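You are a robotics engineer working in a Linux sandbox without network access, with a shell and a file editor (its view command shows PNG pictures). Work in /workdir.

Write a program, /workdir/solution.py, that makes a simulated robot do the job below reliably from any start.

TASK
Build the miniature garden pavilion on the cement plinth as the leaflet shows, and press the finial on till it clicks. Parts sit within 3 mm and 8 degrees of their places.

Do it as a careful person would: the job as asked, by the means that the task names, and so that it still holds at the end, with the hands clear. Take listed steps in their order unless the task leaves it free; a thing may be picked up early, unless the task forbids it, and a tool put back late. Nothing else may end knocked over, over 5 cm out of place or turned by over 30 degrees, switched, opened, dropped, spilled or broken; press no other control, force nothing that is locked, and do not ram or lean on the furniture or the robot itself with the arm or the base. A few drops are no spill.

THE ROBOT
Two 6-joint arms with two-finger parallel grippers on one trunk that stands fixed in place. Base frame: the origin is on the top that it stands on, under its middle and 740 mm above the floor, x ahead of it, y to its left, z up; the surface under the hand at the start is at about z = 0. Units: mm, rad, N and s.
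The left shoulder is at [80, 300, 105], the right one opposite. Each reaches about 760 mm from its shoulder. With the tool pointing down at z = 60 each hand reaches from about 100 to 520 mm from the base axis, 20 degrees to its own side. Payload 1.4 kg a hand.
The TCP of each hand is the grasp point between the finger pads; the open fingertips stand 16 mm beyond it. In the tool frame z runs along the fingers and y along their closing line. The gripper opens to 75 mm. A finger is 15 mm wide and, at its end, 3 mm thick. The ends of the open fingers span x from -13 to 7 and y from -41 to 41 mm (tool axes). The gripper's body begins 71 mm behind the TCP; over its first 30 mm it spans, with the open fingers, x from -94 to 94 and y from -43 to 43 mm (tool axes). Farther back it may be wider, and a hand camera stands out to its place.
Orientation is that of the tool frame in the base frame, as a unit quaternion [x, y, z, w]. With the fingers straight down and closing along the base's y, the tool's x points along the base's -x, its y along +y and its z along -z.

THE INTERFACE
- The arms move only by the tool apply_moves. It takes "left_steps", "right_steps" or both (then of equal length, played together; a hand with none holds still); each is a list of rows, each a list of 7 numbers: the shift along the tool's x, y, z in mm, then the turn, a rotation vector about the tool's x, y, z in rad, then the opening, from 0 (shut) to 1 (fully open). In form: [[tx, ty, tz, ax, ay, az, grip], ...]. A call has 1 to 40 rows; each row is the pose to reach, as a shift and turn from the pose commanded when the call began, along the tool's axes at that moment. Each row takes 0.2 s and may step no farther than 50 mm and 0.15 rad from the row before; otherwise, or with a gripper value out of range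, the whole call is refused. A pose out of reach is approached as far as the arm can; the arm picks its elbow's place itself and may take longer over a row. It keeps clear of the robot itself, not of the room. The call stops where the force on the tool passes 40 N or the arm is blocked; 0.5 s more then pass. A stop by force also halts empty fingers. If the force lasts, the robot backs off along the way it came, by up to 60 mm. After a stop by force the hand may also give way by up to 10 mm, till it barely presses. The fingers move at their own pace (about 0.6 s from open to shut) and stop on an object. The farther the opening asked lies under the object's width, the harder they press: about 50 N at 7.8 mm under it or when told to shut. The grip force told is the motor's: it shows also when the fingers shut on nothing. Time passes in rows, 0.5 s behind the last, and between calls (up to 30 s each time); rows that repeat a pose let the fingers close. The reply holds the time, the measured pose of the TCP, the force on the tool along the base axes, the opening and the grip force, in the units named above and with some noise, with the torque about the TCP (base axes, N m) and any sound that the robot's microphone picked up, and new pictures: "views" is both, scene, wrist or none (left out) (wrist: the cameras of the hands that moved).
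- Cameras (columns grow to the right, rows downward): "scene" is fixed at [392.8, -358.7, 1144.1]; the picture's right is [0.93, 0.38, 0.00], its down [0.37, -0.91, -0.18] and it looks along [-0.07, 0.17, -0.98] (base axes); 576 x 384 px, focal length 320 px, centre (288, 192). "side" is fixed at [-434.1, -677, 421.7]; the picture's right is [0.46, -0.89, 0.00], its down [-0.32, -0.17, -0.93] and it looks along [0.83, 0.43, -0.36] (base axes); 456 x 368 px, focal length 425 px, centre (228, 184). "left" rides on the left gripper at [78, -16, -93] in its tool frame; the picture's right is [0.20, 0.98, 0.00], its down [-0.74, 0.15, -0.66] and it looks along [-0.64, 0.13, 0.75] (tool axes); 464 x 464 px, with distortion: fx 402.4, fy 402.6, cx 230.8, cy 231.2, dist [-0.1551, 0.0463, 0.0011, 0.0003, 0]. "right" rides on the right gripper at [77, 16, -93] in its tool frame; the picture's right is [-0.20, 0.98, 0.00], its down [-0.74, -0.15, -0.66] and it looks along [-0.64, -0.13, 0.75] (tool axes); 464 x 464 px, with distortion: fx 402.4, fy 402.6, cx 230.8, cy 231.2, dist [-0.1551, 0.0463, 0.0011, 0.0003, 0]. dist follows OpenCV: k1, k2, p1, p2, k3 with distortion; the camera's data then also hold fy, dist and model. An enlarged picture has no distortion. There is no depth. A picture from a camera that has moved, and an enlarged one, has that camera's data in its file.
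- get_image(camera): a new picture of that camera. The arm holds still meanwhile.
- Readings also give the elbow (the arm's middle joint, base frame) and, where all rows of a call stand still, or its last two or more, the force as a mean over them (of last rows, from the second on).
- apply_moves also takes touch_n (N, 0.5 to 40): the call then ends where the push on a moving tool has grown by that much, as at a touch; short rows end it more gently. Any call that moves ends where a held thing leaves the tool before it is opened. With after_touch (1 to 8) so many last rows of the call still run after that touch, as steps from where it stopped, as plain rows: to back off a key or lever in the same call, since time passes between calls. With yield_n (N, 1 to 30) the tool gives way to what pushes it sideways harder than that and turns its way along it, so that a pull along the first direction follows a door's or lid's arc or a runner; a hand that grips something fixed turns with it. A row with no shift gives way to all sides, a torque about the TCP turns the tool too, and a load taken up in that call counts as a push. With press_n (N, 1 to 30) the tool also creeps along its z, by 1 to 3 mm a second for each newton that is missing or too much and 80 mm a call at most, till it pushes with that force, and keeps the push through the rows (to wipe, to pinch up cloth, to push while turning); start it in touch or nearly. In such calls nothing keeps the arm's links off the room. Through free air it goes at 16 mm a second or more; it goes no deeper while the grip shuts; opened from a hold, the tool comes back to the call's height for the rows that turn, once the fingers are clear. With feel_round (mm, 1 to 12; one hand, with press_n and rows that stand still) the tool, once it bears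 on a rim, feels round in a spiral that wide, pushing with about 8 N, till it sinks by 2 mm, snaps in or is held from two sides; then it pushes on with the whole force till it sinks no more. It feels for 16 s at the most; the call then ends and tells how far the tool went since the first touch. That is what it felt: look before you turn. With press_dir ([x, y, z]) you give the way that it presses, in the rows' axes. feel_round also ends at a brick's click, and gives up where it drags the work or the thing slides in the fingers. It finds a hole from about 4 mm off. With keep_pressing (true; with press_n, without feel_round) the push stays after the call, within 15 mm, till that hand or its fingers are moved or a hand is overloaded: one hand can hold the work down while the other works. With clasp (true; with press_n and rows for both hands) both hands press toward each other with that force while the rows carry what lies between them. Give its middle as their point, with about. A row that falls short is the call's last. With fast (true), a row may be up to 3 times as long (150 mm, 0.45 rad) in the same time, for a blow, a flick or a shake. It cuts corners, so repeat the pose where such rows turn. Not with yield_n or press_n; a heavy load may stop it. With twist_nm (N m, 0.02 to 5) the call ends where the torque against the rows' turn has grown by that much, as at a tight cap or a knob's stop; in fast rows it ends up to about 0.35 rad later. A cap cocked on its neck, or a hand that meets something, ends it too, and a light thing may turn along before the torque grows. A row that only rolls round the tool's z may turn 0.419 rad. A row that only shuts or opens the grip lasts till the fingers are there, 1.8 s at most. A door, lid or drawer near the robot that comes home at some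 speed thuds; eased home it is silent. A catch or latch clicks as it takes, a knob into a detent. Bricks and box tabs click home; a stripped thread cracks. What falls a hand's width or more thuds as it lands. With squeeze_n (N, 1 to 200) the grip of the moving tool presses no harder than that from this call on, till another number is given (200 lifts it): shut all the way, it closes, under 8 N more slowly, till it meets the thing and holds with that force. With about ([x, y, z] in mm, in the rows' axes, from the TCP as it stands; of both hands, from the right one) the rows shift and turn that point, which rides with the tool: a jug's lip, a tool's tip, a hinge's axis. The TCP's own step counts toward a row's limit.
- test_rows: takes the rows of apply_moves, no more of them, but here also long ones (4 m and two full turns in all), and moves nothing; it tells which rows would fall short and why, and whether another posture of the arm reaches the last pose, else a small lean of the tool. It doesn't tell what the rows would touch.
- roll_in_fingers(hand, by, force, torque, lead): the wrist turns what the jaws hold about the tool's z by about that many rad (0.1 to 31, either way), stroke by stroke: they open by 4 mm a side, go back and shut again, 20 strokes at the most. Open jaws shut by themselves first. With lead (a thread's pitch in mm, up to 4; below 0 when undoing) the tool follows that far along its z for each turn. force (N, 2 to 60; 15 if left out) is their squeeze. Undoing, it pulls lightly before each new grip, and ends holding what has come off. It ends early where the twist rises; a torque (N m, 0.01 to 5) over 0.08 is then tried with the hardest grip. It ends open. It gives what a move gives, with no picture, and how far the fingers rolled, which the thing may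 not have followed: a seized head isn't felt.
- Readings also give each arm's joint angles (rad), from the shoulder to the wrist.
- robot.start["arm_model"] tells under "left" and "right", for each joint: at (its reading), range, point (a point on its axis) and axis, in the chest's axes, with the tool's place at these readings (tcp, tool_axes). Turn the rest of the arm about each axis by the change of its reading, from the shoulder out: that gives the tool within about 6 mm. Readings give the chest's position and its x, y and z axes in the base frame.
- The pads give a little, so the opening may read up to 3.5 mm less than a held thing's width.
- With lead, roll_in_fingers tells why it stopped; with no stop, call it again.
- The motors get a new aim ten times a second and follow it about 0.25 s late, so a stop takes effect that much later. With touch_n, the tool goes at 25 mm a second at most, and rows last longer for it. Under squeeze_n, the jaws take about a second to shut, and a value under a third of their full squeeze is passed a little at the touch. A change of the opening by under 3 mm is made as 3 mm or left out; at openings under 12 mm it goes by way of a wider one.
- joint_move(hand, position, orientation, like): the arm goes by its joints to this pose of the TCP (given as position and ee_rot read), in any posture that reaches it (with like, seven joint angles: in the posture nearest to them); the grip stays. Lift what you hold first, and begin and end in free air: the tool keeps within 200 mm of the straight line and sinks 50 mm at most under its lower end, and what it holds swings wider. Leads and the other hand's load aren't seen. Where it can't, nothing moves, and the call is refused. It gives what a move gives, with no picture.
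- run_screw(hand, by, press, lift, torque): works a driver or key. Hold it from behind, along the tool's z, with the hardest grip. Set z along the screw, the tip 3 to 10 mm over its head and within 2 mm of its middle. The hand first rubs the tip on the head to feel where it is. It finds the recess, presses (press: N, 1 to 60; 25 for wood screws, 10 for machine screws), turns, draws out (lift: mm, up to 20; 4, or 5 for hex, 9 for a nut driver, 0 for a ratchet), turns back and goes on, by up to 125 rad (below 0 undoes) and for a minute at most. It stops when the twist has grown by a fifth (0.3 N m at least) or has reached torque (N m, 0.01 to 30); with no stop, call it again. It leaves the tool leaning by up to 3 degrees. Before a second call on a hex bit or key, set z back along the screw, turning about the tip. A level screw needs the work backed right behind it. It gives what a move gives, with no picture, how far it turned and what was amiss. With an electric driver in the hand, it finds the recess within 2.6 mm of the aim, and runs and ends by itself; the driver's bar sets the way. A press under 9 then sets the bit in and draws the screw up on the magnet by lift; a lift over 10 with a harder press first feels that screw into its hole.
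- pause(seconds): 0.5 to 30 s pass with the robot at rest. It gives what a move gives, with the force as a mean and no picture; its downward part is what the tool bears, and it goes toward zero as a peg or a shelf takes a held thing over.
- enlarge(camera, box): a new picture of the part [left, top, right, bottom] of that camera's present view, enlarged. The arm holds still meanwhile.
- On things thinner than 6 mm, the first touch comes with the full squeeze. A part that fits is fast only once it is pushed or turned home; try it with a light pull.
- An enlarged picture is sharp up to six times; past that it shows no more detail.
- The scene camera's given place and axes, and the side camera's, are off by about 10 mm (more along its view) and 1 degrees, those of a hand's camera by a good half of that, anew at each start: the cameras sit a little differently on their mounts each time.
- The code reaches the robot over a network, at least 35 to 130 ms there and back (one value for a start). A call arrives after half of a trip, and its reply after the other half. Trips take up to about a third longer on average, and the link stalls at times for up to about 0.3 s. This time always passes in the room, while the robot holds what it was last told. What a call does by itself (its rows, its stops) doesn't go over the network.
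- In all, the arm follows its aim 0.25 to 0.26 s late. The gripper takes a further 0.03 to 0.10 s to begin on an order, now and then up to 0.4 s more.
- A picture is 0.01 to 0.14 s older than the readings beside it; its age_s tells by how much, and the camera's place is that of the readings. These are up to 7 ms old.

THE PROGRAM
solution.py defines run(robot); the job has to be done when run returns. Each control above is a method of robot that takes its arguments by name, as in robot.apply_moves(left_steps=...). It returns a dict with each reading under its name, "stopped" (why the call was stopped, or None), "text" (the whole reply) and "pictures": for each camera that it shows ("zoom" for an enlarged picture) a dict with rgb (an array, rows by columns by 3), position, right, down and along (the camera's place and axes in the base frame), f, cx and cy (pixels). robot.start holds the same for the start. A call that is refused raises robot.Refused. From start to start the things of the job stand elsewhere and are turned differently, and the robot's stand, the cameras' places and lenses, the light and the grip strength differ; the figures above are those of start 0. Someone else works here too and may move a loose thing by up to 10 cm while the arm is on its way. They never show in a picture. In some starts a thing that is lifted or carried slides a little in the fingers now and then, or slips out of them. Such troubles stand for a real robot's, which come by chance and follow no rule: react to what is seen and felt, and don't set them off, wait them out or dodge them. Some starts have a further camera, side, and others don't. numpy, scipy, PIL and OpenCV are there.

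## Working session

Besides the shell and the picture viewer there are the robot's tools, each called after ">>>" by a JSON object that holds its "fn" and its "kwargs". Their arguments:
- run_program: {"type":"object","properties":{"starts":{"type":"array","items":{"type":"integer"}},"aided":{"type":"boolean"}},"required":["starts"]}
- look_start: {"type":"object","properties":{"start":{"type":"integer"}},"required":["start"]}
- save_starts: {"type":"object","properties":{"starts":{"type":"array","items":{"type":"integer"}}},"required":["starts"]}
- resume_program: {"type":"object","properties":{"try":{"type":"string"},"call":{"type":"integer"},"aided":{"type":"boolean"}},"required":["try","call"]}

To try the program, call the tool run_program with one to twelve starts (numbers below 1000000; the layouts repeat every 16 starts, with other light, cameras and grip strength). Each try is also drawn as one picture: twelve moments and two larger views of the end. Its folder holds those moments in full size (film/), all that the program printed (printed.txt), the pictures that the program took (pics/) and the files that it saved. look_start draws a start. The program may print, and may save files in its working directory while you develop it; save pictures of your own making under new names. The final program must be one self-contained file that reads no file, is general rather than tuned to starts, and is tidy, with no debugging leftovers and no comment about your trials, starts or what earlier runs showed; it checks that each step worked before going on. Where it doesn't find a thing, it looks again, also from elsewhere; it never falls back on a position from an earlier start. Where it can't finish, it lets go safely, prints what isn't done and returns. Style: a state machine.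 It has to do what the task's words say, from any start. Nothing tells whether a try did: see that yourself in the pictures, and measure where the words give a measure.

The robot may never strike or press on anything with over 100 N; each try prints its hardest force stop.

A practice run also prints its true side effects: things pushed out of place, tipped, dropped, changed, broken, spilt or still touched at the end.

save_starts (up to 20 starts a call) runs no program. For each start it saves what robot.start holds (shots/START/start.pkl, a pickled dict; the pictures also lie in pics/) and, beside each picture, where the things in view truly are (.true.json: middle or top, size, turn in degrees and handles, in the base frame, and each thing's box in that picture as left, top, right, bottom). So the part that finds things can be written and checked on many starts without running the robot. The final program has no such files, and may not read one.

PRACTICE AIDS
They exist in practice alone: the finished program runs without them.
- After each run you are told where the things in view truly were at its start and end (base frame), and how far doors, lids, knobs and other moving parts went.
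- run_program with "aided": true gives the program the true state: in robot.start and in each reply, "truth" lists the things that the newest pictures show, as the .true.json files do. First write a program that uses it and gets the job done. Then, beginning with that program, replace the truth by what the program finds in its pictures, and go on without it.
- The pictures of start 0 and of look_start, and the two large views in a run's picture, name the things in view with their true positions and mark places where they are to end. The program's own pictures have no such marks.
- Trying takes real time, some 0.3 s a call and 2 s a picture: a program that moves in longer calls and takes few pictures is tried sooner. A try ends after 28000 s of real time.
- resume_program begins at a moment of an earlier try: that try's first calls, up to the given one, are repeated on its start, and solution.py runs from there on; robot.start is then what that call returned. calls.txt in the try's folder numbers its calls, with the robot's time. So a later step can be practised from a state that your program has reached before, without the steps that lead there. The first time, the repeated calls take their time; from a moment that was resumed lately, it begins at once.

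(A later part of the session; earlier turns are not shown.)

```bash
cd /workdir && cat src/30_belief.py src/35_vision.py src/40_chain.py
```

```text
# ----------------------------------------------------------------------------
# What is known of all poses: one Kalman filter over a tree of frames.
# ----------------------------------------------------------------------------

class Frame:
    def __init__(self, belief, parent, local, covariance):
        self.belief, self.block = belief, slice(len(belief.cov), len(belief.cov) + 6)
        belief.frames.append(self)
        belief.cov = np.pad(belief.cov, (0, 6))
        self.reset(parent, local, covariance)

    def reset(self, parent, local, covariance):
        self.parent, self.local = parent, local
        self.belief.cov[self.block] = self.belief.cov[:, self.block] = 0
        self.loosen(covariance)

    def loosen(self, covariance):
        self.belief.cov[self.block, self.block] += covariance

    def fade(self, keep, covariance):
        """Lets an offset that wanders with this covariance drift back toward nothing."""
        self.local = nudge(np.eye(4), keep * gap(np.eye(4), self.local))
        self.belief.cov[self.block] *= keep
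        self.belief.cov[:, self.block] *= keep
        self.loosen((1 - keep ** 2) * covariance)

    def change(self, by):
        self.local = nudge(self.local, by)

    def own_rates(self):
        return np.eye(6)

    @property
    def T(self):
        return self.local if self.parent is None else self.parent.T @ self.local

    def rates(self, seen_from=None):
        """How the pose changes with the filter's state."""
        J = np.zeros((6, len(self.belief.cov)))
        J[:, self.block] = self.own_rates()
        if self.parent is not None:
            J += adjoint(inverse(self.local)) @ self.parent.rates()
        if seen_from is not None:
            J -= adjoint(inverse(self.T) @ seen_from.T) @ seen_from.rates()
        return J

    def covariance(self, seen_from=None):
        J = self.rates(seen_from)
        return J @ self.belief.cov @ J.T + 1e-10 * np.eye(6)

    def hang_on(self, parent):
        """From now on the frame moves with another parent."""
        A = np.eye(len(self.belief.cov))
        A[self.block] = self.rates(parent)
        self.belief.cov = A @ self.belief.cov @ A.T
        self.parent, self.local = parent, self.T if parent is None else inverse(parent.T) @ self.T


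class Belief:
    def __init__(self):
        self.frames, self.cov = [], np.zeros((0, 0))

    def learn(self, frame, seen_from, T, information, pull=np.zeros(6), floor=np.zeros((6, 6))):
        """Takes in a measurement of a pose, given as its information and gradient at T, plus a floor of noise."""
        total = np.zeros(len(self.cov))
        for _ in range(3):
            J = frame.rates(seen_from)
            now = frame.T if seen_from is None else inverse(seen_from.T) @ frame.T
            cross = self.cov @ J.T
            gain = cross @ np.linalg.inv(np.eye(6) + information @ (floor + J @ cross))
            step = gain @ (pull + information @ (gap(now, T) + J @ total)) - total
            total += step
            for each in self.frames:
                each.change(step[each.block])
        self.cov = self.cov - gain @ information @ cross.T
        self.cov = (self.cov + self.cov.T) / 2


class Thing(Frame):
    """A thing of the job. place: where it has been built in; known: whether it is where it is believed to be."""

    def __init__(self, belief, kind):
        super().__init__(belief, None, np.eye(4), spread(0, 0))
        self.kind, self.shape, self.place, self.known = kind, kind.shape, None, False

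    @property
    def middle(self):
        return carry(self.T, self.shape.middle)


# ----------------------------------------------------------------------------
# Vision: a shape's pose is found by laying its edges on those of a picture.
# ----------------------------------------------------------------------------

def told_pose(picture):
    return pose(nearest_rotation(np.array([picture[k] for k in ("right", "down", "along")], float).T), picture["position"])


class View:
    """A picture without distortion, taken from the frame camera."""
    MARGIN = 60

    def __init__(self, picture, camera):
        self.camera, self.f, self.centre = camera, picture["f"], np.array([picture["cx"], picture["cy"]]) - 0.5
        self.rgb = np.ascontiguousarray(picture["rgb"])
        self.size = np.array(self.rgb.shape[1::-1])
        self.image = cv2.GaussianBlur(np.log(self.rgb.astype(np.float32) + 25), (0, 0), 0.8)
        self.grain = float(np.median(np.linalg.norm(self.image[2::3, ::3] - self.image[:-2:3, ::3], axis=2))) / 2
        self._coarse, self._masks = {}, {}

    @cached_property
    def colours(self):
        """Each pixel's hue in degrees, its saturation and its brightness."""
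        rgb = cv2.GaussianBlur(self.rgb.astype(np.float32), (0, 0), 0.8)
        red, green, blue = cv2.split(np.log(rgb + 8))
        saturation, hue = cv2.cartToPolar(red - green - 0.01, green - blue - 0.06, angleInDegrees=True)
        return hue, saturation, rgb[..., 1]

    def mask(self, colour):
        if colour not in self._masks:
            self._masks[colour] = colour.mask(self).astype(np.float32)
        return self._masks[colour]

    def project(self, points):
        """The pixels of points that are given in the camera's frame."""
        return points[..., :2] / np.maximum(points[..., 2:], 1.0) * self.f + self.centre

    def at(self, image, points):
        """What an image of this view holds at these points of the room; 0 outside of it."""
        pixels = self.project(carry(inverse(self.camera.T), np.atleast_2d(points))).astype(np.float32)
        pixels = pixels.reshape(len(pixels), -1, 2)
        return cv2.remap(image, pixels, None, cv2.INTER_LINEAR).reshape(np.shape(points)[:-1])

    def contains(self, pixels, border=4):
        return ((pixels > border) & (pixels < self.size - 1 - border)).all(-1)

    def edge_offsets(self, pixels, normals, reach):
        """For each pixel: how far along its normal edges of the same direction lie, and how sure each is."""
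        steps = np.arange(-reach - 2, reach + 3)
        along = normals[:, ::-1] * [1, -1]
        strips = []
        for side in -2, 0, 2:
            at = (pixels[:, None] + normals[:, None] * steps[:, None] + side * along[:, None]).astype(np.float32)
            strips.append(cv2.remap(self.image, at[..., 0], at[..., 1], cv2.INTER_LINEAR, borderMode=cv2.BORDER_REPLICATE))
        mean = sum(strips) / 3
        across = np.linalg.norm(mean[:, 2:] - mean[:, :-2], axis=2) / 2
        lengthwise = np.linalg.norm(strips[2] - strips[0], axis=2)[:, 2:-2] / 4
        a, b, c = across[:, :-2], across[:, 1:-1], across[:, 2:]
        floor = 0.005 + 1.2 * self.grain
        peak = (b >= a) & (b > c) & (b > floor) & (lengthwise < 0.5 * b + self.grain)
        offsets = steps[2:-2] + np.clip(0.5 * (a - c) / np.minimum(a - 2 * b + c, -1e-9), -1, 1)
        return offsets, np.where(peak, np.minimum(np.sqrt(b / (5 * floor)), 1), 0)

    def coarse_edges(self, shrink):
        """Smooth maps of the edges in 12 directions, on a grid that is shrink pixels wide."""
        if shrink not in self._coarse:
            small = cv2.resize(self.image, None, fx=1 / shrink, fy=1 / shrink, interpolation=cv2.INTER_AREA)
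            gx, gy = cv2.Sobel(small, cv2.CV_32F, 1, 0) / 8, cv2.Sobel(small, cv2.CV_32F, 0, 1) / 8
            maps = []
            for a in np.arange(12) * np.pi / 12:
                across = np.linalg.norm(gx * np.cos(a) + gy * np.sin(a), axis=2)
                along = np.linalg.norm(gy * np.cos(a) - gx * np.sin(a), axis=2)
                edge = np.sqrt(np.clip((across - 1.5 * along - 0.5 * self.grain) / 0.08, 0, 1))
                maps.append(cv2.GaussianBlur(edge, (0, 0), 0.8) - 0.7 * cv2.GaussianBlur(edge, (0, 0), 4))
            self._coarse[shrink] = np.pad(np.array(maps, np.float32), [(0, 0)] + [(self.MARGIN, self.MARGIN)] * 2)
        return self._coarse[shrink]


class Sight:
    """A shape in a view. T: its pose in the camera's frame, expected with this covariance.
    beside, before: (shape, pose, halo) of what may hide it, in its own frame and in the camera's."""
    EDGE_NOISE = 1.5

    def __init__(self, view, shape, T, covariance, beside=(), before=()):
        self.view, self.shape, self.beside, self.before = view, shape, beside, before
        self.T, self.expected, self.covariance, self.firmness = T, T, covariance, np.linalg.inv(covariance)

    def showing(self, points):
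        """Which of these points of the shape the camera can see."""
        back, seen = inverse(self.T), carry(self.T, points)
        keep = np.flatnonzero(self.view.contains(self.view.project(seen)) & (seen[:, 2] > 15))
        covers = [(self.shape, np.eye(4), -0.12), *self.beside] + [(s, back @ T, halo) for s, T, halo in self.before]
        for shape, T, halo in covers:
            into = inverse(T)
            keep = keep[~shape.hides(carry(into, points[keep]), carry(into, back[:3, 3]), halo)]
        return keep

    def sample(self, step=5.0):
        """Spreads points over the edges that show."""
        lines = self.shape.edges(inverse(self.T)[:3, 3])
        ends = self.view.project(carry(self.T, lines))
        span = np.linalg.norm(ends[:, 1] - ends[:, 0], axis=1) + 1e-9
        marks = np.r_[0, np.cumsum(np.minimum(span, 1500) * (carry(self.T, lines)[..., 2] > 15).all(1))]
        at = np.arange(step / 2, marks[-1], step)
        line = np.searchsorted(marks, at) - 1
        points = lines[line, 0] + (lines[line, 1] - lines[line, 0]) * ((at - marks[line]) / np.diff(marks)[line])[:, None]
        keep = self.showing(points)
        self.points = points[keep]
        self.normals = ((ends[:, 1] - ends[:, 0]) / span[:, None])[line[keep], ::-1] * [-1, 1]
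        return len(keep)

    def pixels(self):
        return self.view.project(carry(self.T, self.points))

    def rates(self, directions):
        """How the points move along these picture directions as the pose changes."""
        Q = carry(self.T, self.points)
        g = np.c_[directions, -(directions * Q[:, :2]).sum(1) / Q[:, 2]] * self.view.f / Q[:, 2:] @ self.T[:3, :3]
        return np.c_[g, np.cross(self.points, g)]

    def refine(self, widths):
        """Fits the pose to ever nearer edges. support: the share of the shape's edges that the picture bears out."""
        self.support, self.information, self.pull = 0.0, np.zeros((6, 6)), np.zeros(6)
        for width in widths:
            if self.sample() < 6:
                return
            start, rows = self.pixels(), np.arange(len(self.points))
            offsets, sureness = self.view.edge_offsets(start, self.normals, int(2.5 * width) + 1)
            for last in False, False, False, False, True:
                left = offsets - ((self.pixels() - start) * self.normals).sum(1)[:, None]
                weights = sureness / (1 + (left / width) ** 2) ** 2
                best, J = weights.argmax(1), self.rates(self.normals)
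                weighted = J.T * weights[rows, best] / max(self.EDGE_NOISE, width) ** 2
                self.information, self.pull = weighted @ J, weighted @ left[rows, best]
                if not last:
                    self.T = nudge(self.T, np.linalg.solve(self.information + self.firmness,
                                                           self.pull + self.firmness @ gap(self.T, self.expected)))
            self.support = float((sureness / (1 + (left / 1.6) ** 2) ** 2).max(1).mean())

    @property
    def strain(self):
        off = gap(self.expected, self.T)
        return float(off @ self.firmness @ off)

    def shares(self, colour):
        """How much of what faces the camera is in sight, and how much of that has this colour."""
        skin = self.shape.skin
        seen = skin[self.showing(skin)]
        if len(seen) < 3:
            return 0.0, 0.0
        facing = (~self.shape.hides(skin, inverse(self.T)[:3, 3])).sum()
        return len(seen) / facing, float(self.view.at(self.view.mask(colour), carry(self.view.camera.T @ self.T, seen)).mean())

    def apartness(self, colour):
        """How much of what lies right around the shape has another colour."""
        outline = cv2.convexHull(self.view.project(carry(self.T, self.shape.corners)).astype(np.int32))
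        ring = cv2.fillConvexPoly(cv2.polylines(np.zeros(self.view.size[::-1], np.uint8), [outline], True, 1, 16), outline, 0)
        return 1 - cv2.mean(self.view.mask(colour), ring)[0]

    def guesses(self, draws):
        """Poses that lay the shape's edges on edges of the picture, each with its score, the best first."""
        if self.sample(7.0) < 8:
            return []
        keep = np.linspace(0, len(self.points) - 1, min(len(self.points), 200)).astype(int)
        self.points, self.normals = self.points[keep], self.normals[keep]
        pixels, C = self.pixels(), self.covariance
        J = np.stack([self.rates(np.tile(d, (len(keep), 1))) for d in np.eye(2)], 1)
        slide = J.mean(0)
        S = slide @ C @ slide.T + np.eye(2)
        gain = C @ slide.T @ np.linalg.inv(S)
        shrink = 3 if np.ptp(pixels, axis=0).max() > 130 else 2
        reach = np.minimum(np.ceil(3 * np.sqrt(np.diag(S)) / shrink), View.MARGIN - 2).astype(int) + 1
        grid = np.stack(np.meshgrid(*[np.arange(-r, r + 1) for r in reach]), -1)
        unlikely = 0.004 * np.einsum("...i,ij,...j", grid * shrink, np.linalg.inv(S), grid * shrink)
        windows = np.lib.stride_tricks.sliding_window_view(self.view.coarse_edges(shrink), grid.shape[:2], axis=(1, 2))
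        layer = np.round(np.arctan2(self.normals[:, 1], self.normals[:, 0]) * 12 / np.pi).astype(int) % 12
        random, root, found = np.random.default_rng(0), np.linalg.cholesky(C), []
        for k in range(draws):
            later = k > draws // 2
            change = (found[k % 5][1] if later else 0) + root @ random.normal(size=6) * (0.4 if later else 1.1) * (k > 0)
            change -= gain @ slide @ change
            cells = np.round((pixels + J @ change + 0.5) / shrink - 0.5).astype(int) + View.MARGIN - reach
            cells = np.clip(cells, 0, np.array(windows.shape[2:0:-1]) - 1)
            score = windows[layer, cells[:, 1], cells[:, 0]].mean(0) - unlikely
            best = np.unravel_index(score.argmax(), score.shape)
            found = sorted(found + [(score[best], change + gain @ (grid[best] * shrink))], key=lambda each: -each[0])
        chosen = []
        for score, change in found:
            if all(((J @ (change - other)) ** 2).sum(1).mean() > 9 for _, other in chosen):
                chosen.append((score, change))
        return [(score, nudge(self.T, change)) for score, change in chosen]

    def blur(self):
        """By how many pixels the edges may lie off where they are expected."""
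        J = self.rates(self.normals)
        return np.sqrt(np.einsum("ni,ij,nj->", J, self.covariance, J) / len(J))

    @property
    def merit(self):
        return self.support * min(len(self.points) / 12, 1) - 0.003 * self.strain

    def search(self, count=3, draws=50):
        """Finds the pose, from as far as it may be."""
        if self.sample() >= 6 and self.blur() > 1.5:
            tried = []
            for self.T in [self.T] + [T for _, T in self.guesses(draws)[:count]]:
                self.refine((4.0, 2.2, 1.2))
                tried.append((self.merit, self.T))
            self.T = max(tried, key=lambda each: each[0])[1]
        self.refine((1.8, 1.2))
        return self


def mosaic(whole, tiles, zoom):
    """One sharp picture from enlarged tiles, each matched in brightness to the whole picture."""
    size = tuple(zoom * np.array(whole["rgb"].shape[1::-1]))
    plain = cv2.resize(whole["rgb"], size, interpolation=cv2.INTER_CUBIC)
    sharp = dict(whole, rgb=plain.copy(), **{key: whole[key] * zoom for key in ("f", "cx", "cy")})
    for tile in tiles:
        scale = sharp["f"] / tile["f"]
        M = np.c_[scale * np.eye(2), [sharp[c] - 0.5 - scale * (tile[c] - 0.5) for c in ("cx", "cy")]]
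        laid = cv2.warpAffine(tile["rgb"], M, size, flags=cv2.INTER_CUBIC, borderMode=cv2.BORDER_REPLICATE)
        inside = cv2.warpAffine(np.ones(tile["rgb"].shape[:2], np.uint8), M, size, flags=cv2.INTER_NEAREST) > 0
        gain = np.median((plain[inside][::7] + 1.0) / (laid[inside][::7] + 1.0))
        sharp["rgb"][inside] = np.clip(laid[inside] * gain, 0, 255)
    return sharp


# ----------------------------------------------------------------------------
# The arm's build: its joints, and the room that it and its gripper take up.
# ----------------------------------------------------------------------------

JOINTS = [0, 1, 3, 4, 5, 6]
SHOULDER, ELBOW = 1, 2
FULL_GAP = 75.0
PAD = np.array([0.0, 0.0, 12.0])


def tool_axes(heading, tilt):
    """Fingers down with the camera behind, then tilted forward, then turned to this heading."""
    return spin(Z, heading) @ spin(-Y, tilt) @ np.diag([-1.0, 1.0, -1.0])


class Chain:
    """One upright joint, three that swing in one plane and a wrist whose two axes meet."""

    def __init__(self, start, side):
        model = start["arm_model"][side]
        self.limits = np.array(model["range"])[JOINTS]
        self.points = np.array(model["point"])[JOINTS] + start["chest position"]
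        self.axes = np.array([unit(a) for a in np.array(model["axis"])[JOINTS]])
        zero = self.links(-np.array(model["at"])[JOINTS])
        tool = zero[5] @ pose(np.array(model["tool_axes"]).T, np.array(model["tcp"]) + start["chest position"])
        self.axes = np.array([T[:3, :3] @ a for T, a in zip(zero, self.axes)]).round()
        self.points = np.array([carry(T, p) for T, p in zip(zero, self.points)])
        self.points[:, 1] = self.points[0, 1]
        self.points[3:, 0], self.points[4:, 2] = self.points[3:6:2, 0].mean(), self.points[4:, 2].mean()
        self.tool = pose(tool[:3, :3].round(), tool[:3, 3])
        self.base, self.wrist = self.points[0], carry(inverse(self.tool), self.points[5])
        forearm = self.points[3] - self.points[2]
        self.crook = np.arctan2(forearm[0], forearm[2])

    def links(self, q):
        """How each link has moved from where it is with all joints at zero."""
        moved = [np.eye(4)]
        for k, (axis, point) in enumerate(zip(self.axes, self.points)):
            R = spin(axis, q[..., k])
            moved.append(moved[-1] @ pose(R, point - R @ point))
        return np.stack(moved[1:], -3)

    def forward(self, q):
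        return self.links(q)[..., 5, :, :] @ self.tool

    def jacobian(self, q):
        """The TCP's shift and turn for each joint, along the base's axes."""
        links = self.links(q)
        axes = np.einsum("kij,kj->ki", links[:, :3, :3], self.axes)
        points = np.einsum("kij,kj->ki", links[:, :3, :3], self.points) + links[:, :3, 3]
        return np.vstack([np.cross(axes, (links[5] @ self.tool)[:3, 3] - points).T, axes.T])

    def solve(self, T):
        """The joint angles for each pose, limits aside; NaN where it is too far."""
        wrist = T[..., :3, :3] @ self.wrist + T[..., :3, 3] - self.base
        bearing, side = np.arctan2(wrist[..., 1], wrist[..., 0]), self.axes[4, 0]
        M = spin(Z, -bearing) @ T[..., :3, :3] @ self.tool[:3, :3].T
        pitch = np.arctan2(side * M[..., 0, 1], side * M[..., 2, 1])
        upper, fore, last = np.linalg.norm(np.diff(self.points[1:5], axis=0), axis=1)
        shoulder = self.points[1] - self.base
        out = np.hypot(wrist[..., 0], wrist[..., 1]) - shoulder[0] - last * np.sin(pitch)
        up = wrist[..., 2] - shoulder[2] - last * np.cos(pitch)
        cosine = (out ** 2 + up ** 2 - upper ** 2 - fore ** 2) / (2 * upper * fore)
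        bend = np.arccos(np.where(np.abs(cosine) < 1, cosine, np.nan))
        lean = np.arctan2(out, up) - np.arctan2(fore * np.sin(bend), upper + fore * np.cos(bend))
        return np.stack([bearing * self.axes[0, 2], lean, bend - self.crook, wrapped(pitch - lean - bend + self.crook),
                         np.arccos(np.clip(M[..., 1, 1], -1, 1)),
                         np.arctan2(side * M[..., 1, 0], -side * M[..., 1, 2])], -1)

    def strain(self, q):
        """What a posture costs: little in the middle of the joints' ranges, infinity at their ends."""
        room = np.minimum(q - self.limits[:, 0], self.limits[:, 1] - q) / DEG
        room[..., ELBOW] = np.minimum(room[..., ELBOW], (q[..., ELBOW] + self.crook) / DEG / 2 - 4)
        room[..., 4] = room[..., 4] / 3 - 2
        room = np.nan_to_num(room, nan=-1)
        return np.where(room.min(-1) > 3, (12 / np.maximum(room, 3) ** 1.3).sum(-1), np.inf)

    def bones(self, q):
        """Points along the links, from the shoulder to the gripper's motor; the links are 45 mm thick around them."""
        links, P = self.links(q), self.points
        motor = carry(self.tool, self.wrist + Z * 50)
        spans = [(1, P[1], P[2], 7), (2, P[2] - 50 * X, P[3], 8), (3, P[3], P[4] - 30 * X, 3), (5, P[5], motor, 2)]
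        return np.concatenate([carry(links[..., k, :, :], np.linspace(a, b, n)) for k, a, b, n in spans], -2)


FINGER_FRONT = np.array([(6.3, 0.0, 16), (6.5, 0.8, -11), (6.4, 2.9, -46), (6.4, 3.6, -58)])
FINGER_OUTSIDE = np.array([(6.3, 2.9, 16), (6.5, 7.5, -11), (6.4, 21.9, -46), (6.4, 27, -58)])
FINGER_BACK = np.array([(-4.2, 0, 16), (-17.2, 0.1, 2.5), (-52.6, 2.5, -36), (-94, 3.6, -52)])


@lru_cache(maxsize=None)
def gripper_shape(opening):
    """The fingers, with the edges that the hand's own camera sees, and the body behind them."""
    shape = Shape().filler(rectangle(106, max(90, opening + 56), -41, 0), -101, -56)
    for side in -1, 1:
        front, outside, back = [(line + Y * opening / 2) * [1, side, 1] for line in (FINGER_FRONT, FINGER_OUTSIDE, FINGER_BACK)]
        shape.stroke(np.vstack([outside[2::-1], front[:3]])).stroke(np.vstack([front[:1], back[:3]]))
        for k in range(3):
            shape.solid(front[k:k + 2], outside[k:k + 2], back[k:k + 2], back[k:k + 2] + 3 * side * Y)
    return shape


@lru_cache(maxsize=None)
def gripper_cloud(opening, camera_side):
    """Points on the gripper and its camera, and for each the least of Room.MARGINS that it has to keep."""
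    def along(line, step):
        return np.vstack([np.linspace(a, b, int(length(b - a) / step) + 2) for a, b in zip(line, line[1:])])

    def box(low, high, counts):
        grid = np.stack(np.meshgrid(*map(np.linspace, low, high, counts)), -1).reshape(-1, 3)
        return grid[((grid == low) | (grid == high)).any(1)]

    thick = FINGER_BACK + [[0, 3, 0], [0, 5, 0], [0, 14, 0], [0, 22, 0]]
    lines = [FINGER_FRONT, FINGER_OUTSIDE, FINGER_BACK, thick, (FINGER_FRONT + FINGER_BACK) / 2, (FINGER_OUTSIDE + thick) / 2]
    finger = np.vstack([along(line, 7) for line in lines]) + Y * opening / 2
    body = box((-94, -45, -101), (12, 45, -62), (6, 5, 2))
    camera = np.vstack([carry(pose(spin(Y, -41 * DEG), (88, 0, -106)), box((-17, -17, -17), (17, 17, 17), (3, 3, 3))),
                        along(np.array([(0, 0, -115), (70, 0, -115)]), 18)])
    points = np.vstack([finger, finger * [1, -1, 1], body, camera + Y * 16 * camera_side])
    return points, (np.arange(len(points)) >= 2 * len(finger)).astype(int)
```

```bash
cd /workdir && cat src/45_arm.py src/50_room.py src/60_world.py
```

```text
# ----------------------------------------------------------------------------
# Driving an arm whose joints are soft, stick, and stand off their readings.
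# ----------------------------------------------------------------------------

class Trouble(Exception):
    """A step did not go as it should."""


class Joints(Frame):
    """The tool's pose as the joints give it; what is learnt is how far each joint stands from its reading."""

    def __init__(self, belief, chain):
        super().__init__(belief, None, np.eye(4), np.diag((np.array([1, 1.5, 1.5, 2, 2, 2]) * DEG) ** 2))
        self.chain, self.q, self.offsets = chain, np.zeros(6), np.zeros(6)

    def change(self, by):
        self.offsets = self.offsets + by
        self.local = self.chain.forward(self.q + self.offsets)

    def own_rates(self):
        return adjoint(pose(self.local[:3, :3].T)) @ self.chain.jacobian(self.q + self.offsets)


class Arm:
    HOME = np.array([0, -60, 140, -60, 90, 0]) * DEG
    FRICTION = np.array([0.35, 0.85, 1.2, 0.8, 0.7, 0.5]) * DEG
    STIFFNESS = np.array([100, 85, 85, 15, 15, 15]) * 1000.0
    SLACK = spread(0.7, 0.15)

    def __init__(self, robot, belief, side):
        self.robot, self.side, self.camera_side = robot, side, 1 if side == "right" else -1
        self.chain = Chain(robot.start, side)
        self.joints = Joints(belief, self.chain)
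        self.tool = Frame(belief, self.joints, np.eye(4), self.SLACK)
        self.note(robot.start)
        self.aim, self.opening, self.held = self.q, FULL_GAP, None
        self.lag = {1: self.FRICTION.copy(), -1: -self.FRICTION}
        self.told_mount = inverse(self.chain.forward(self.q)) @ told_pose(robot.start["pictures"][side])
        self.camera = Frame(belief, self.tool, self.told_mount, spread((2.5, 3.5, 7), 0.3))

    @property
    def q(self):
        return self.joints.q

    def read(self, T):
        """Takes a new reading of the tool's pose; what was known of its slack fades as the joints move."""
        q = self.chain.solve(T)
        self.tool.fade(np.exp(-np.abs(q - self.q).max() / (50 * DEG)), self.SLACK)
        self.joints.q = q
        self.joints.change(0)

    def note(self, reply):
        self.reply, self.gap = reply, reply[self.side + "_finger_gap"]
        by_joints = self.chain.forward(np.array(reply[self.side + "_joint angles"])[JOINTS])[:3, :3]
        told = Rotation.from_quat(reply[self.side + "_ee_rot"]).as_matrix()
        self.read(pose(nearest_rotation(by_joints + told), reply[self.side + "_position"]))

    def solve(self, T):
        """The joint readings at which the tool truly has the pose T."""
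        return self.chain.solve(T @ inverse(self.tool.local)) - self.joints.offsets

    def tool_at(self, q):
        return self.chain.forward(q + self.joints.offsets) @ self.tool.local

    def balls(self, q):
        """Points that fill the arm and its hand, to within 50 mm."""
        hand = np.array([(x, y, z) for x, z in ((0, -10), (-60, -65), (0, -75)) for y in (-40, 40)] + [(75, 0, -100)])
        return np.concatenate([self.chain.bones(q + self.joints.offsets), carry(self.tool_at(q), hand)], -2)

    def picture(self):
        """A view from the hand's camera; enlarging all of it takes the distortion out."""
        height, width = self.robot.start["pictures"][self.side]["rgb"].shape[:2]
        picture = self.robot.enlarge(camera=self.side, box=[0, 0, width, height])["pictures"]["zoom"]
        self.read(told_pose(picture) @ inverse(self.told_mount))
        return View(picture, self.camera)

    def play(self, aims, **options):
        """Sends joint aims, one a row; returns why the robot stopped, or None."""
        aims = np.vstack([self.aim, aims])
        tools, rows = self.chain.forward(aims), []
        for k in range(1, len(aims)):
            step = gap(tools[k - 1], tools[k])
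            rows += list(np.linspace(aims[k - 1], aims[k], int(max(length(step[:3]) / 45, length(step[3:]) / 0.135)) + 2)[1:])
        for first in range(0, len(rows), 40):
            batch, origin = np.array(rows[first:first + 40]), self.chain.forward(self.aim)
            steps = [[*gap(origin, T).tolist(), self.opening / FULL_GAP] for T in self.chain.forward(batch)]
            self.note(self.robot.apply_moves(**{self.side + "_steps": steps}, **options))
            self.aim = self.q if self.reply["stopped"] else batch[-1]
            if self.reply["stopped"]:
                return self.reply["stopped"]

    def follow(self, path, pace=40.0, rest=2, **options):
        """Follows a joint path at pace mm a row, aiming ahead of each joint by as much as it is known to lag."""
        path = np.vstack([self.q, path])
        steps = np.maximum(np.linalg.norm(np.diff(self.chain.forward(path)[:, :3, 3], axis=0), axis=1),
                           np.abs(np.diff(path, axis=0)).max(1) * 400)
        marks = np.r_[0, np.cumsum(steps + 1e-6)]
        at = np.linspace(0, marks[-1], int(marks[-1] / pace) + 2)
        path = np.stack([np.interp(at, marks, joint) for joint in path.T], 1)
        aims, ways, run = [], np.zeros(6), np.zeros(6)
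        for before, q in zip(path, path[1:]):
            now = np.where(np.abs(q - before) > 0.04 * DEG, np.sign(q - before), ways)
            ways, run = now, np.where(now == ways, run, 0) + np.abs(q - before)
            aims.append(q + (self.lag[1] * (1 + ways) + self.lag[-1] * (1 - ways)) / 2)
        stopped = self.play(aims + aims[-1:] * rest, **options)
        if not stopped and rest:
            for way, lag in self.lag.items():
                moved = (ways == way) & (run > 0.6 * DEG)
                lag += 0.4 * moved * np.clip(self.aim - self.q - lag, -0.8 * DEG, 0.8 * DEG)
        return stopped

    def move(self, path, pace=40.0, rest=2):
        """Follows a path that should be free."""
        stopped = self.follow(path, pace, rest)
        if stopped:
            raise Trouble(f"the {self.side} arm was stopped: {stopped}")

    def run_up(self, goal):
        """Comes to a posture with all joints from the same side each time, so that their lag repeats."""
        J = self.chain.jacobian(goal)[:3]
        backs = np.array([(a, -1.3, b, c, d, 1) for a in (-0.7, 0.7) for b in (-1, 1) for c in (-1, 1) for d in (-1, 1)]) * DEG
        shifts = backs @ J.T
        back = backs[(np.linalg.norm(shifts[:, :2], axis=1) + 3 * np.maximum(7 - shifts[:, 2], 0)).argmin()]
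        self.move([goal + back], 6, 0)
        self.move([goal], 3, 4)

    def jump(self, q):
        """Goes to a posture by the robot's own means, which also sets its aim for certain."""
        T = self.chain.forward(q)
        self.note(self.robot.joint_move(hand=self.side, position=T[:3, 3].tolist(), like=np.insert(q, 2, 0).tolist(),
                                        orientation=Rotation.from_matrix(T[:3, :3]).as_quat().tolist()))
        self.aim = q

    def relax(self):
        """Aims at where the arm is, so that it neither pushes nor moves when the fingers open."""
        self.play([self.q + (self.lag[1] + self.lag[-1]) / 2] * 2)

    def grip(self, opening):
        self.opening = opening
        self.play([self.aim] * 3)


# ----------------------------------------------------------------------------
# Planning: a height map of what stands on the table, and ways that keep clear of it.
# ----------------------------------------------------------------------------

class Room:
    """bodies: (shape, pose) pairs; bounds: the part of the room that the arms keep to; spheres: the other arm."""
    CELL, ORIGIN, SIZE = 2.0, np.array([-400.0, -1000.0]), (660, 1000)
    MARGINS = np.array([2, 6, 12, 20, 32, 46, 52, 60, 70])
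    LINK = 5
    COSTS = np.array([np.inf, 3.0, 1.0, 0.25, 0.0])

    def __init__(self, bodies, bounds, spheres):
        self.spheres = spheres
        self.top = np.full(self.SIZE, 900.0, np.float32)
        low, high = self.cells(np.array(bounds))
        self.top[low[0]:high[0], low[1]:high[1]] = 0
        for shape, T in bodies:
            for corners, faces in zip(shape.solids, shape.faces):
                self.paint(carry(T, corners), faces @ inverse(T))
        maps, grown, steps = [], self.top, 0
        for margin in self.MARGINS:
            while steps * self.CELL < margin:
                grown = cv2.dilate(grown, cv2.getStructuringElement((cv2.MORPH_RECT, cv2.MORPH_CROSS, cv2.MORPH_CROSS)[steps % 3], (3, 3)))
                steps += 1
            maps.append(grown + (0.75 * margin - 0.5))
        self.maps = np.array(maps, np.float32)

    def cells(self, points):
        return np.clip(((points[..., :2] - self.ORIGIN) / self.CELL + 0.5).astype(int), 0, np.array(self.SIZE) - 1)

    def paint(self, corners, faces):
        low, high = self.cells(corners.min(0)), self.cells(corners.max(0)) + 1
        grid = np.stack(np.mgrid[low[0]:high[0], low[1]:high[1]], -1) * self.CELL + self.ORIGIN
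        slope = np.where(np.abs(faces[:, 2]) < 1e-3, 1e-3, faces[:, 2])
        z = -(grid @ faces[:, :2].T + faces[:, 3] - 0.05) / slope
        top, bottom = z[..., slope > 0].min(-1), z[..., slope < 0].max(-1)
        patch = self.top[low[0]:high[0], low[1]:high[1]]
        np.maximum(patch, np.where(top >= bottom, top, 0), out=patch)

    def freedom(self, points, grades):
        """For each set of points: 0 if one is closer than its margin, up to 4 if all keep three margins more."""
        cells = self.cells(points)
        cells = cells[..., 0] * self.SIZE[1] + cells[..., 1] + grades * self.top.size
        return sum((points[..., 2] > self.maps.take(cells + k * self.top.size)).all(-1).astype(int) for k in range(4))

    def cost(self, arm, q, opening, load=None):
        """What each posture costs for coming near things, the other arm or the arm itself."""
        q = q + arm.joints.offsets
        points, grades = gripper_cloud(round(opening), arm.camera_side)
        if load is not None:
            points, grades = np.vstack([points, load]), np.r_[grades, np.zeros(len(load), int)]
        points, bones = carry(arm.chain.forward(q), points), arm.chain.bones(q)
        freedom = np.minimum(self.freedom(points, grades), self.freedom(bones[..., 3:, :], self.LINK))
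        coarse = np.concatenate([points[..., 5::12, :], points[..., grades > 0, :][..., -32::3, :]], -2)
        own = np.linalg.norm(coarse[..., None, :] - bones[..., None, :9, :], axis=-1).min((-1, -2)) - 50
        other = np.linalg.norm(np.concatenate([coarse, bones], -2)[..., None, :] - self.spheres, axis=-1).min((-1, -2)) - 105
        return self.COSTS[np.minimum(freedom, np.clip(np.minimum(own, other) // 8 + 1, 0, 4).astype(int))]


def rising(arm, tools, straight):
    """Joint paths away from tool poses: straight up, then by the shoulder alone, which is always in reach."""
    column = arm.solve(shifted(tools[..., None, :, :], Z * np.linspace(0, straight, int(straight / 14) + 2)[:, None]))
    lever = np.linalg.norm(tools[..., :2, 3] - arm.chain.base[:2], axis=-1)
    swing = np.array([10, 22, 36, 52]) / np.maximum(lever[..., None], 250)
    return np.concatenate([column, column[..., -1:, :] - swing[..., None] * np.eye(6)[SHOULDER]], -2)


def approach_costs(arm, room, tools, straight, opening):
    """What it costs to bring the tool down to each of these poses, and away again."""
    paths = rising(arm, tools, straight)
    costs = arm.chain.strain(paths).max(-1)
    for pick in slice(0, 1), slice(1, None):
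        open_ = np.isfinite(costs)
        if open_.any():
            costs[open_] += room.cost(arm, paths[open_][:, pick], opening).mean(-1)
    return costs


def route(arm, room, goal, load=None):
    """A joint path through free air from where the arm is to goal, or None."""
    def through(*stops):
        stops = [arm.q, *stops, goal]
        legs = [np.linspace(a, b, int(np.abs(b - a).max() / (1.6 * DEG)) + 2)[1:] for a, b in zip(stops, stops[1:])]
        path = np.vstack(legs)
        costs = room.cost(arm, path, arm.opening, load)
        leaving = np.logical_and.accumulate(~np.isfinite(costs)) & (np.arange(len(path)) < 4)
        return np.where(leaving, 10, costs).sum() + 0.03 * len(path), path

    def raised(q, degrees):
        return np.clip(q - np.eye(6)[SHOULDER] * degrees * DEG, *(arm.chain.limits + [0.08, -0.08]).T)

    tries = [through()]
    for first, last in (5, 5), (12, 12), (22, 22), (35, 35), (10, 35), (35, 10), (55, 55):
        if min(cost for cost, _ in tries) > 0.03 * len(tries[0][1]) + 1.2:
            tries.append(through(raised(arm.q, first), raised(goal, last)))
    random = np.random.default_rng(0)
    for _ in range(40):
        if not np.isfinite(min(cost for cost, _ in tries)):
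            middle = raised((arm.q + goal + arm.HOME) / 3 + random.normal(size=6) * 0.4, 0)
            tries.append(through(raised(arm.q, random.uniform(0, 30)), middle, raised(goal, random.uniform(0, 30))))
    cost, path = min(tries, key=lambda each: each[0])
    return path if np.isfinite(cost) else None


def viewpoints(arm, room, point, nearest, farthest, count):
    """Postures, as unlike each other as may be, in which the hand's camera looks at a point from well clear of things."""
    random, mount = np.random.default_rng(int(arm.reply["t"])), arm.camera.local
    bearing = np.arctan2(*(point - arm.chain.base)[1::-1])
    R = tool_axes(bearing + random.uniform(-60, 60, 150) * DEG, random.uniform(-25, 50, 150) * DEG)
    tools = pose(R, point - R @ mount[:3, 3] - R @ mount[:3, 2] * random.uniform(nearest, farthest, (150, 1)))
    costs = approach_costs(arm, room, shifted(tools, -Z * 40), 0, FULL_GAP) + arm.chain.strain(arm.solve(tools))
    postures = arm.solve(tools[np.argsort(costs)[:min(np.isfinite(costs).sum(), 8 * count)]])
    chosen = list(postures[:1])
    while 0 < len(chosen) < count:
        chosen.append(postures[np.linalg.norm(postures[:, None] - chosen, axis=2).min(1).argmax()])
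    return chosen


class Grasp:
    """A pinch at (x, y, z) across a width, with the hand's heading and tilt in degrees, on a part that
    stands upright or lies in one of its other ways. T: the tool's pose in the part's frame."""

    def __init__(self, kind, tilt, x, y, z, heading, width, cost, lying=0):
        R = tool_axes(heading * DEG, tilt * DEG)
        self.T = (inverse(kind.rests[lying]) if lying else np.eye(4)) @ pose(R, np.array([x, y, z]) - R @ PAD)
        self.tilt, self.width, self.cost = tilt, width, cost + (min(abs(tilt - 12), 60) / 40) ** 2 + 3 * (tilt < -40)


@lru_cache(maxsize=None)
def grasps_of(kind):
    return np.array([Grasp(kind, tilt, *hold) for hold in kind.holds for tilt in range(-120, 121, 10)])


def grasp_costs(arm, room, kind, T, grasps, straight, play):
    """For each of these grasps on a part at T: the cost of its best way in, and the tool's pose for that."""
    tools = kind.equals(T) @ np.array([grasp.T for grasp in grasps]).reshape(-1, 1, 4, 4)
    widths, costs = np.array([grasp.width for grasp in grasps]), np.full(tools.shape[:2], np.inf)
    for width in set(widths):
        some = (widths == width)[:, None] & (tools[..., 2, 2] < 0.3) & (np.abs(tools[..., 2, 1]) < 0.2)
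        costs[some] = approach_costs(arm, room, tools[some], straight, min(width + play, FULL_GAP))
    return costs.min(1), tools[np.arange(len(tools)), costs.argmin(1)]


# ----------------------------------------------------------------------------
# The things on the table: keeping track of them, and finding them anew.
# ----------------------------------------------------------------------------

def level_grid(low, high, cell, z):
    return np.stack(np.meshgrid(np.arange(low[0], high[0], cell), np.arange(low[1], high[1], cell), z, indexing="ij"), -1)[:, :, 0]


def on_top(T, shift, degrees, play=0.1):
    """The covariance of a pose T that is unsure along the top, and by play against it."""
    return in_axes(T[:3, :3], spread((shift, shift, play), (play, play, degrees)))


def about_pads(T, covariance):
    """A covariance given at the finger pads along the tool's axes, for a thing with the pose T in the tool."""
    A = adjoint(inverse(T) @ pose(p=PAD))
    return A @ covariance @ A.T


class World:
    REACH = np.array([(-100.0, -900.0), (900.0, 900.0)])
    MAST = Shape().block(circle(40, n=12), 0, 900).block(circle(62, n=12), 0, 45)
    ARM_BASE = Shape().block(square(90, -20), 0, 150).block(rectangle(80, 210, -35), 0, 12)

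    def __init__(self, robot):
        self.robot, self.belief = robot, Belief()
        self.arms = [Arm(robot, self.belief, side) for side in ("left", "right")]
        self.scene = Frame(self.belief, None, told_pose(robot.start["pictures"]["scene"]), spread((7, 7, 13), 0.8))
        self.leaflet, self.plinth, self.rack = [Thing(self.belief, kind) for kind in (LEAFLET, PLINTH, RACK)]
        self.parts = [Thing(self.belief, place.kind) for step in LEAFLET_STEPS for place in step]
        self.things = [self.leaflet, self.plinth, self.rack] + sorted(self.parts, key=lambda part: -part.shape.radius)
        self.fixtures = [(self.MAST, np.eye(4))] + [(self.ARM_BASE, flat_pose(*arm.chain.base[:2])) for arm in self.arms]
        self.overview, self.loaded = None, False

    def held(self, thing):
        return any(arm.held is thing for arm in self.arms)

    def top(self):
        """The corners of the table top, as far as it shows or things stand on it."""
        if self.overview is None:
            return self.REACH
        grid = level_grid(*self.REACH, 10, 0)
        blue = cv2.morphologyEx(self.overview.at(self.overview.mask(TOP), grid), cv2.MORPH_OPEN, np.ones((7, 7))) > 0.5
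        points = np.vstack([grid[blue], *(carry(thing.T, thing.shape.corners) for thing in self.things if thing.known)])
        return np.array([points.min(0)[:2], points.max(0)[:2]])

    def room(self, arm, without=(), extra=()):
        """What this arm has to keep clear of, with the other one at home."""
        bodies = [(thing.shape, thing.T) for thing in self.things if thing.known and not self.held(thing) and thing not in without]
        other = next(each for each in self.arms if each is not arm)
        (_, right), (far, left) = self.top()
        return Room(self.fixtures + bodies + list(extra), [(-380, right - 60), (far, left + 150)], other.balls(other.HOME))

    def seat(self, place):
        """A place's pose in the room, going by where the parts that hold it there have come to stand."""
        holders = [part for part in self.parts if part.place and part.kind is place.on
                   and length((part.place.T - place.T)[:2, 3]) < 75]
        if not holders:
            return self.plinth.T @ place.T
        marks = [(0, 0, 90)] if place.on is POST else at_height(CORNERS, place.T[2, 3] - holders[0].place.T[2, 3])
        ideal = np.vstack([carry(part.place.T, marks) for part in holders])
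        real = np.vstack([carry(part.local, marks) for part in holders])
        a, b = [(points - points.mean(0))[:, :2] @ [1, 1j] for points in (ideal, real)]
        fitted = flat_pose(*real.mean(0), np.angle(b @ a.conj())) @ flat_pose(*-ideal.mean(0))
        return self.plinth.T @ fitted @ place.T

    def sight(self, thing, view, covered=True):
        """The thing as it is expected in the view, with all that may hide it."""
        back, beside, before = inverse(view.camera.T), [], []
        for other in self.things * covered:
            in_line = Balls(other.middle[None], other.shape.radius).hides(thing.middle[None], view.camera.T[:3, 3], thing.shape.radius)
            if other is thing or not other.known or not in_line[0]:
                continue
            if self.held(thing) or self.held(other):
                before.append((other.shape, back @ other.T, 0.5))
            else:
                beside.append((other.shape, inverse(thing.T) @ other.T, -0.12))
        for arm in self.arms:
            if view.camera is arm.camera:
                before.append((gripper_shape(round(arm.gap)), back @ arm.tool.T, 0.8))
            else:
                before.append((Balls(arm.balls(arm.q), 55), back, 0))
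        return Sight(view, thing.shape, back @ thing.T, thing.covariance(view.camera), beside, before)

    def take_in(self, frame, sight):
        noise = 0.08 + 0.0006 * length(sight.T[:3, 3]) + 4 * (frame is self.leaflet)
        floor = spread(noise, max(noise / sight.shape.radius / DEG, 0.06))
        self.belief.learn(frame, sight.view.camera, sight.T, sight.information, sight.pull, floor)

    def play_of(self, thing):
        """How far a thing may have been disturbed since it was last seen."""
        if self.held(thing):
            return about_pads(thing.local, spread((4, 0.4, 4), (1.5, 7, 1.5)))
        return on_top(thing.T, 8, 5) if thing.parent is None else spread((1, 1, 2.5), 2.5)

    def observe(self, thing, view):
        """Learns from the view. True: the thing is there; False: it is not; None: the view can't tell."""
        sight = self.sight(thing, view)
        if sight.sample() < 14:
            return None
        in_sight, play = sight.shares(thing.kind.colour)[0], self.play_of(thing)
        if sight.search().merit < 0.8:
            wide = Sight(view, thing.shape, sight.expected, sight.covariance + play, sight.beside, sight.before).search()
            if wide.merit > max(sight.merit + 0.1, 0.55) and wide.shares(thing.kind.colour)[1] > 0.2:
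                thing.loosen(play)
                sight = wide
        if sight.merit > 0.45 and sight.shares(thing.kind.colour)[1] > 0.2:
            self.take_in(thing, sight)
            return True
        return False if in_sight > 0.25 else None

    def observe_fingers(self, arm, view):
        """Learns how the camera sits on the hand."""
        sight = Sight(view, gripper_shape(round(arm.gap, 1)), inverse(arm.camera.local), arm.tool.covariance(arm.camera))
        if sight.search().merit > 0.5:
            self.take_in(arm.tool, sight)

    def spots(self, kind, view):
        """Where the view shows a patch of this kind's colour and size that nothing else accounts for."""
        mask, back = view.mask(kind.colour).copy(), inverse(view.camera.T)
        taken = [carry(thing.T, thing.shape.corners) for thing in self.things
                 if thing.known and (thing is self.leaflet or thing.kind.colour.is_like(kind.colour))]
        taken += [carry(T, solid) for shape, T in self.fixtures for solid in shape.solids]
        cube = np.vstack([at_height(square(76), z) for z in (-38, 38)])
        taken += [ball + cube for arm in self.arms if view.camera is not arm.camera for ball in arm.balls(arm.q)]
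        for corners in taken:
            if (carry(back, corners)[:, 2] > 10).all():
                outline = cv2.convexHull(view.project(carry(back, corners)).astype(np.int32))
                cv2.polylines(cv2.fillConvexPoly(mask, outline, 0), [outline], True, 0, 4)
        cell = max(kind.shape.radius / 8, 2.5)
        grid = level_grid(*(self.top() + (0 if kind is LEAFLET else [[25], [-25]])), cell, min(kind.shape.middle[2], 15))
        level, size = view.at(mask, grid), kind.shape.radius / cell
        score = np.subtract(*(cv2.GaussianBlur(level, (0, 0), size * k, borderType=cv2.BORDER_CONSTANT) for k in (0.65, 1.2)))
        peaks = (score == cv2.dilate(score, np.ones((int(size) + 2,) * 2))) & (score > max(0.015, 0.2 * score.max()))
        return grid[peaks][np.argsort(-score[peaks])[:6]]

    def close_up(self, view, point, radius):
        """A sharper view of something that shows too small in the scene camera's."""
        seen = carry(inverse(view.camera.T), point)
        if view.camera is not self.scene or radius * view.f / seen[2] > 40:
            return view
        whole = self.robot.start["pictures"]["scene"]
        size = np.array(whole["rgb"].shape[1::-1])
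        corner = np.clip(seen[:2] / seen[2] * whole["f"] + [whole["cx"], whole["cy"]] - size / 16, 0, size * 7 / 8)
        box = np.r_[corner, corner + size / 8].astype(int).tolist()
        return View(self.robot.enlarge(camera="scene", box=box)["pictures"]["zoom"], self.scene)

    def find(self, thing, whole, rests):
        """Searches all of a view for a thing that lies in one of these ways."""
        kind, tried = thing.kind, []
        self.lose(thing)
        for spot in self.spots(kind, whole) if rests else ():
            view, guesses = self.close_up(whole, spot, kind.shape.radius), []
            for rest in rests:
                for yaw in kind.yaws(rest):
                    T = flat_pose(*spot[:2], 0, yaw) @ rest
                    thing.reset(None, T, on_top(T, 2 + kind.shape.radius / 5, 6))
                    guesses += self.sight(thing, view, False).guesses(1)
            for _, T in sorted(guesses, key=lambda each: -each[0])[:5]:
                thing.reset(None, view.camera.T @ T, on_top(view.camera.T @ T, 2 + kind.shape.radius / 40, 5, 1))
                sight = self.sight(thing, view).search(1, 12)
                in_sight, coloured = sight.shares(kind.colour)
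                tried.append((sight.merit * min(1, in_sight / 0.5, coloured / 0.4, sight.apartness(kind.colour) / 0.5), sight))
            if any(merit > 0.75 for merit, _ in tried):
                break
        merit, sight = max(tried, key=lambda each: each[0], default=(0, None))
        if merit > 0.5:
            self.lay(thing, whole.camera.T @ sight.T, 100, 30)
            self.take_in(thing, sight)
        return thing.known

    def lay(self, thing, T, shift, degrees):
        """Takes a thing to lie on the top, in the way that is nearest to T."""
        T, rest = max(((equal, rest) for equal in thing.kind.equals(T) for rest in thing.kind.rests), key=lambda pair: pair[0][2, :3] @ pair[1][2, :3])
        T = flat_pose(*carry(T, thing.shape.middle)[:2], 0, yaw_of(T @ inverse(rest))) @ rest
        thing.reset(None, T, on_top(T, shift, degrees, 0.1 if lean_of(rest) < 0.1 else 0.7))
        thing.known = True

    def lose(self, thing):
        thing.known, thing.place = False, None

    def find_missing(self, view):
        """Searches a view for all that is missing; returns whether everything is known then."""
        for thing in self.things:
            if not thing.known and (self.loaded or thing.kind not in (POST, SCREEN, RAILING)):
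                rests = thing.kind.rests[::-1] if thing.kind is FINIAL else thing.kind.rests
                if (self.find(thing, view, rests[:1]) or self.loaded and self.find(thing, view, rests[1:])) and thing is self.rack and not self.loaded:
                    self.load_rack(view)
        return all(thing.known for thing in self.things)

    def load_rack(self, view):
        """Takes the posts and panels to stand in the holder, which is turned the way that shows them."""
        def redness(T):
            return sum(view.at(view.mask(RED), carry(T @ slot.T, POST.shape.skin)).mean() for slot in RACK_SLOTS if slot.kind is POST)

        T = max(RACK.equals(self.rack.T), key=redness)
        self.rack.reset(None, T, on_top(T, 20, 3))
        self.observe(self.rack, view)
        for slot in RACK_SLOTS:
            part = next(part for part in self.parts if part.kind is slot.kind and not part.known)
            part.reset(self.rack, slot.T, spread((0.6, 0.6, 0.3), (0.6, 0.6, 1.5)))
            part.known = True
        self.loaded = True

    def scene_view(self):
        """The scene camera's picture, enlarged piece by piece where it shows the table."""
        whole = self.robot.get_image(camera="scene")["pictures"]["scene"]
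        view, tiles = View(whole, self.scene), []
        pixels = view.project(carry(inverse(self.scene.T), level_grid(*self.top(), 20, 30))).reshape(-1, 2)
        step = view.size // 3
        for corner in np.unique(pixels[view.contains(pixels)] // step, axis=0) * step:
            box = np.r_[np.maximum(corner - 3, 0), np.minimum(corner + step + 3, view.size)]
            tiles.append(self.robot.enlarge(camera="scene", box=box.astype(int).tolist())["pictures"]["zoom"])
        return View(mosaic(whole, tiles, 3), self.scene)
```

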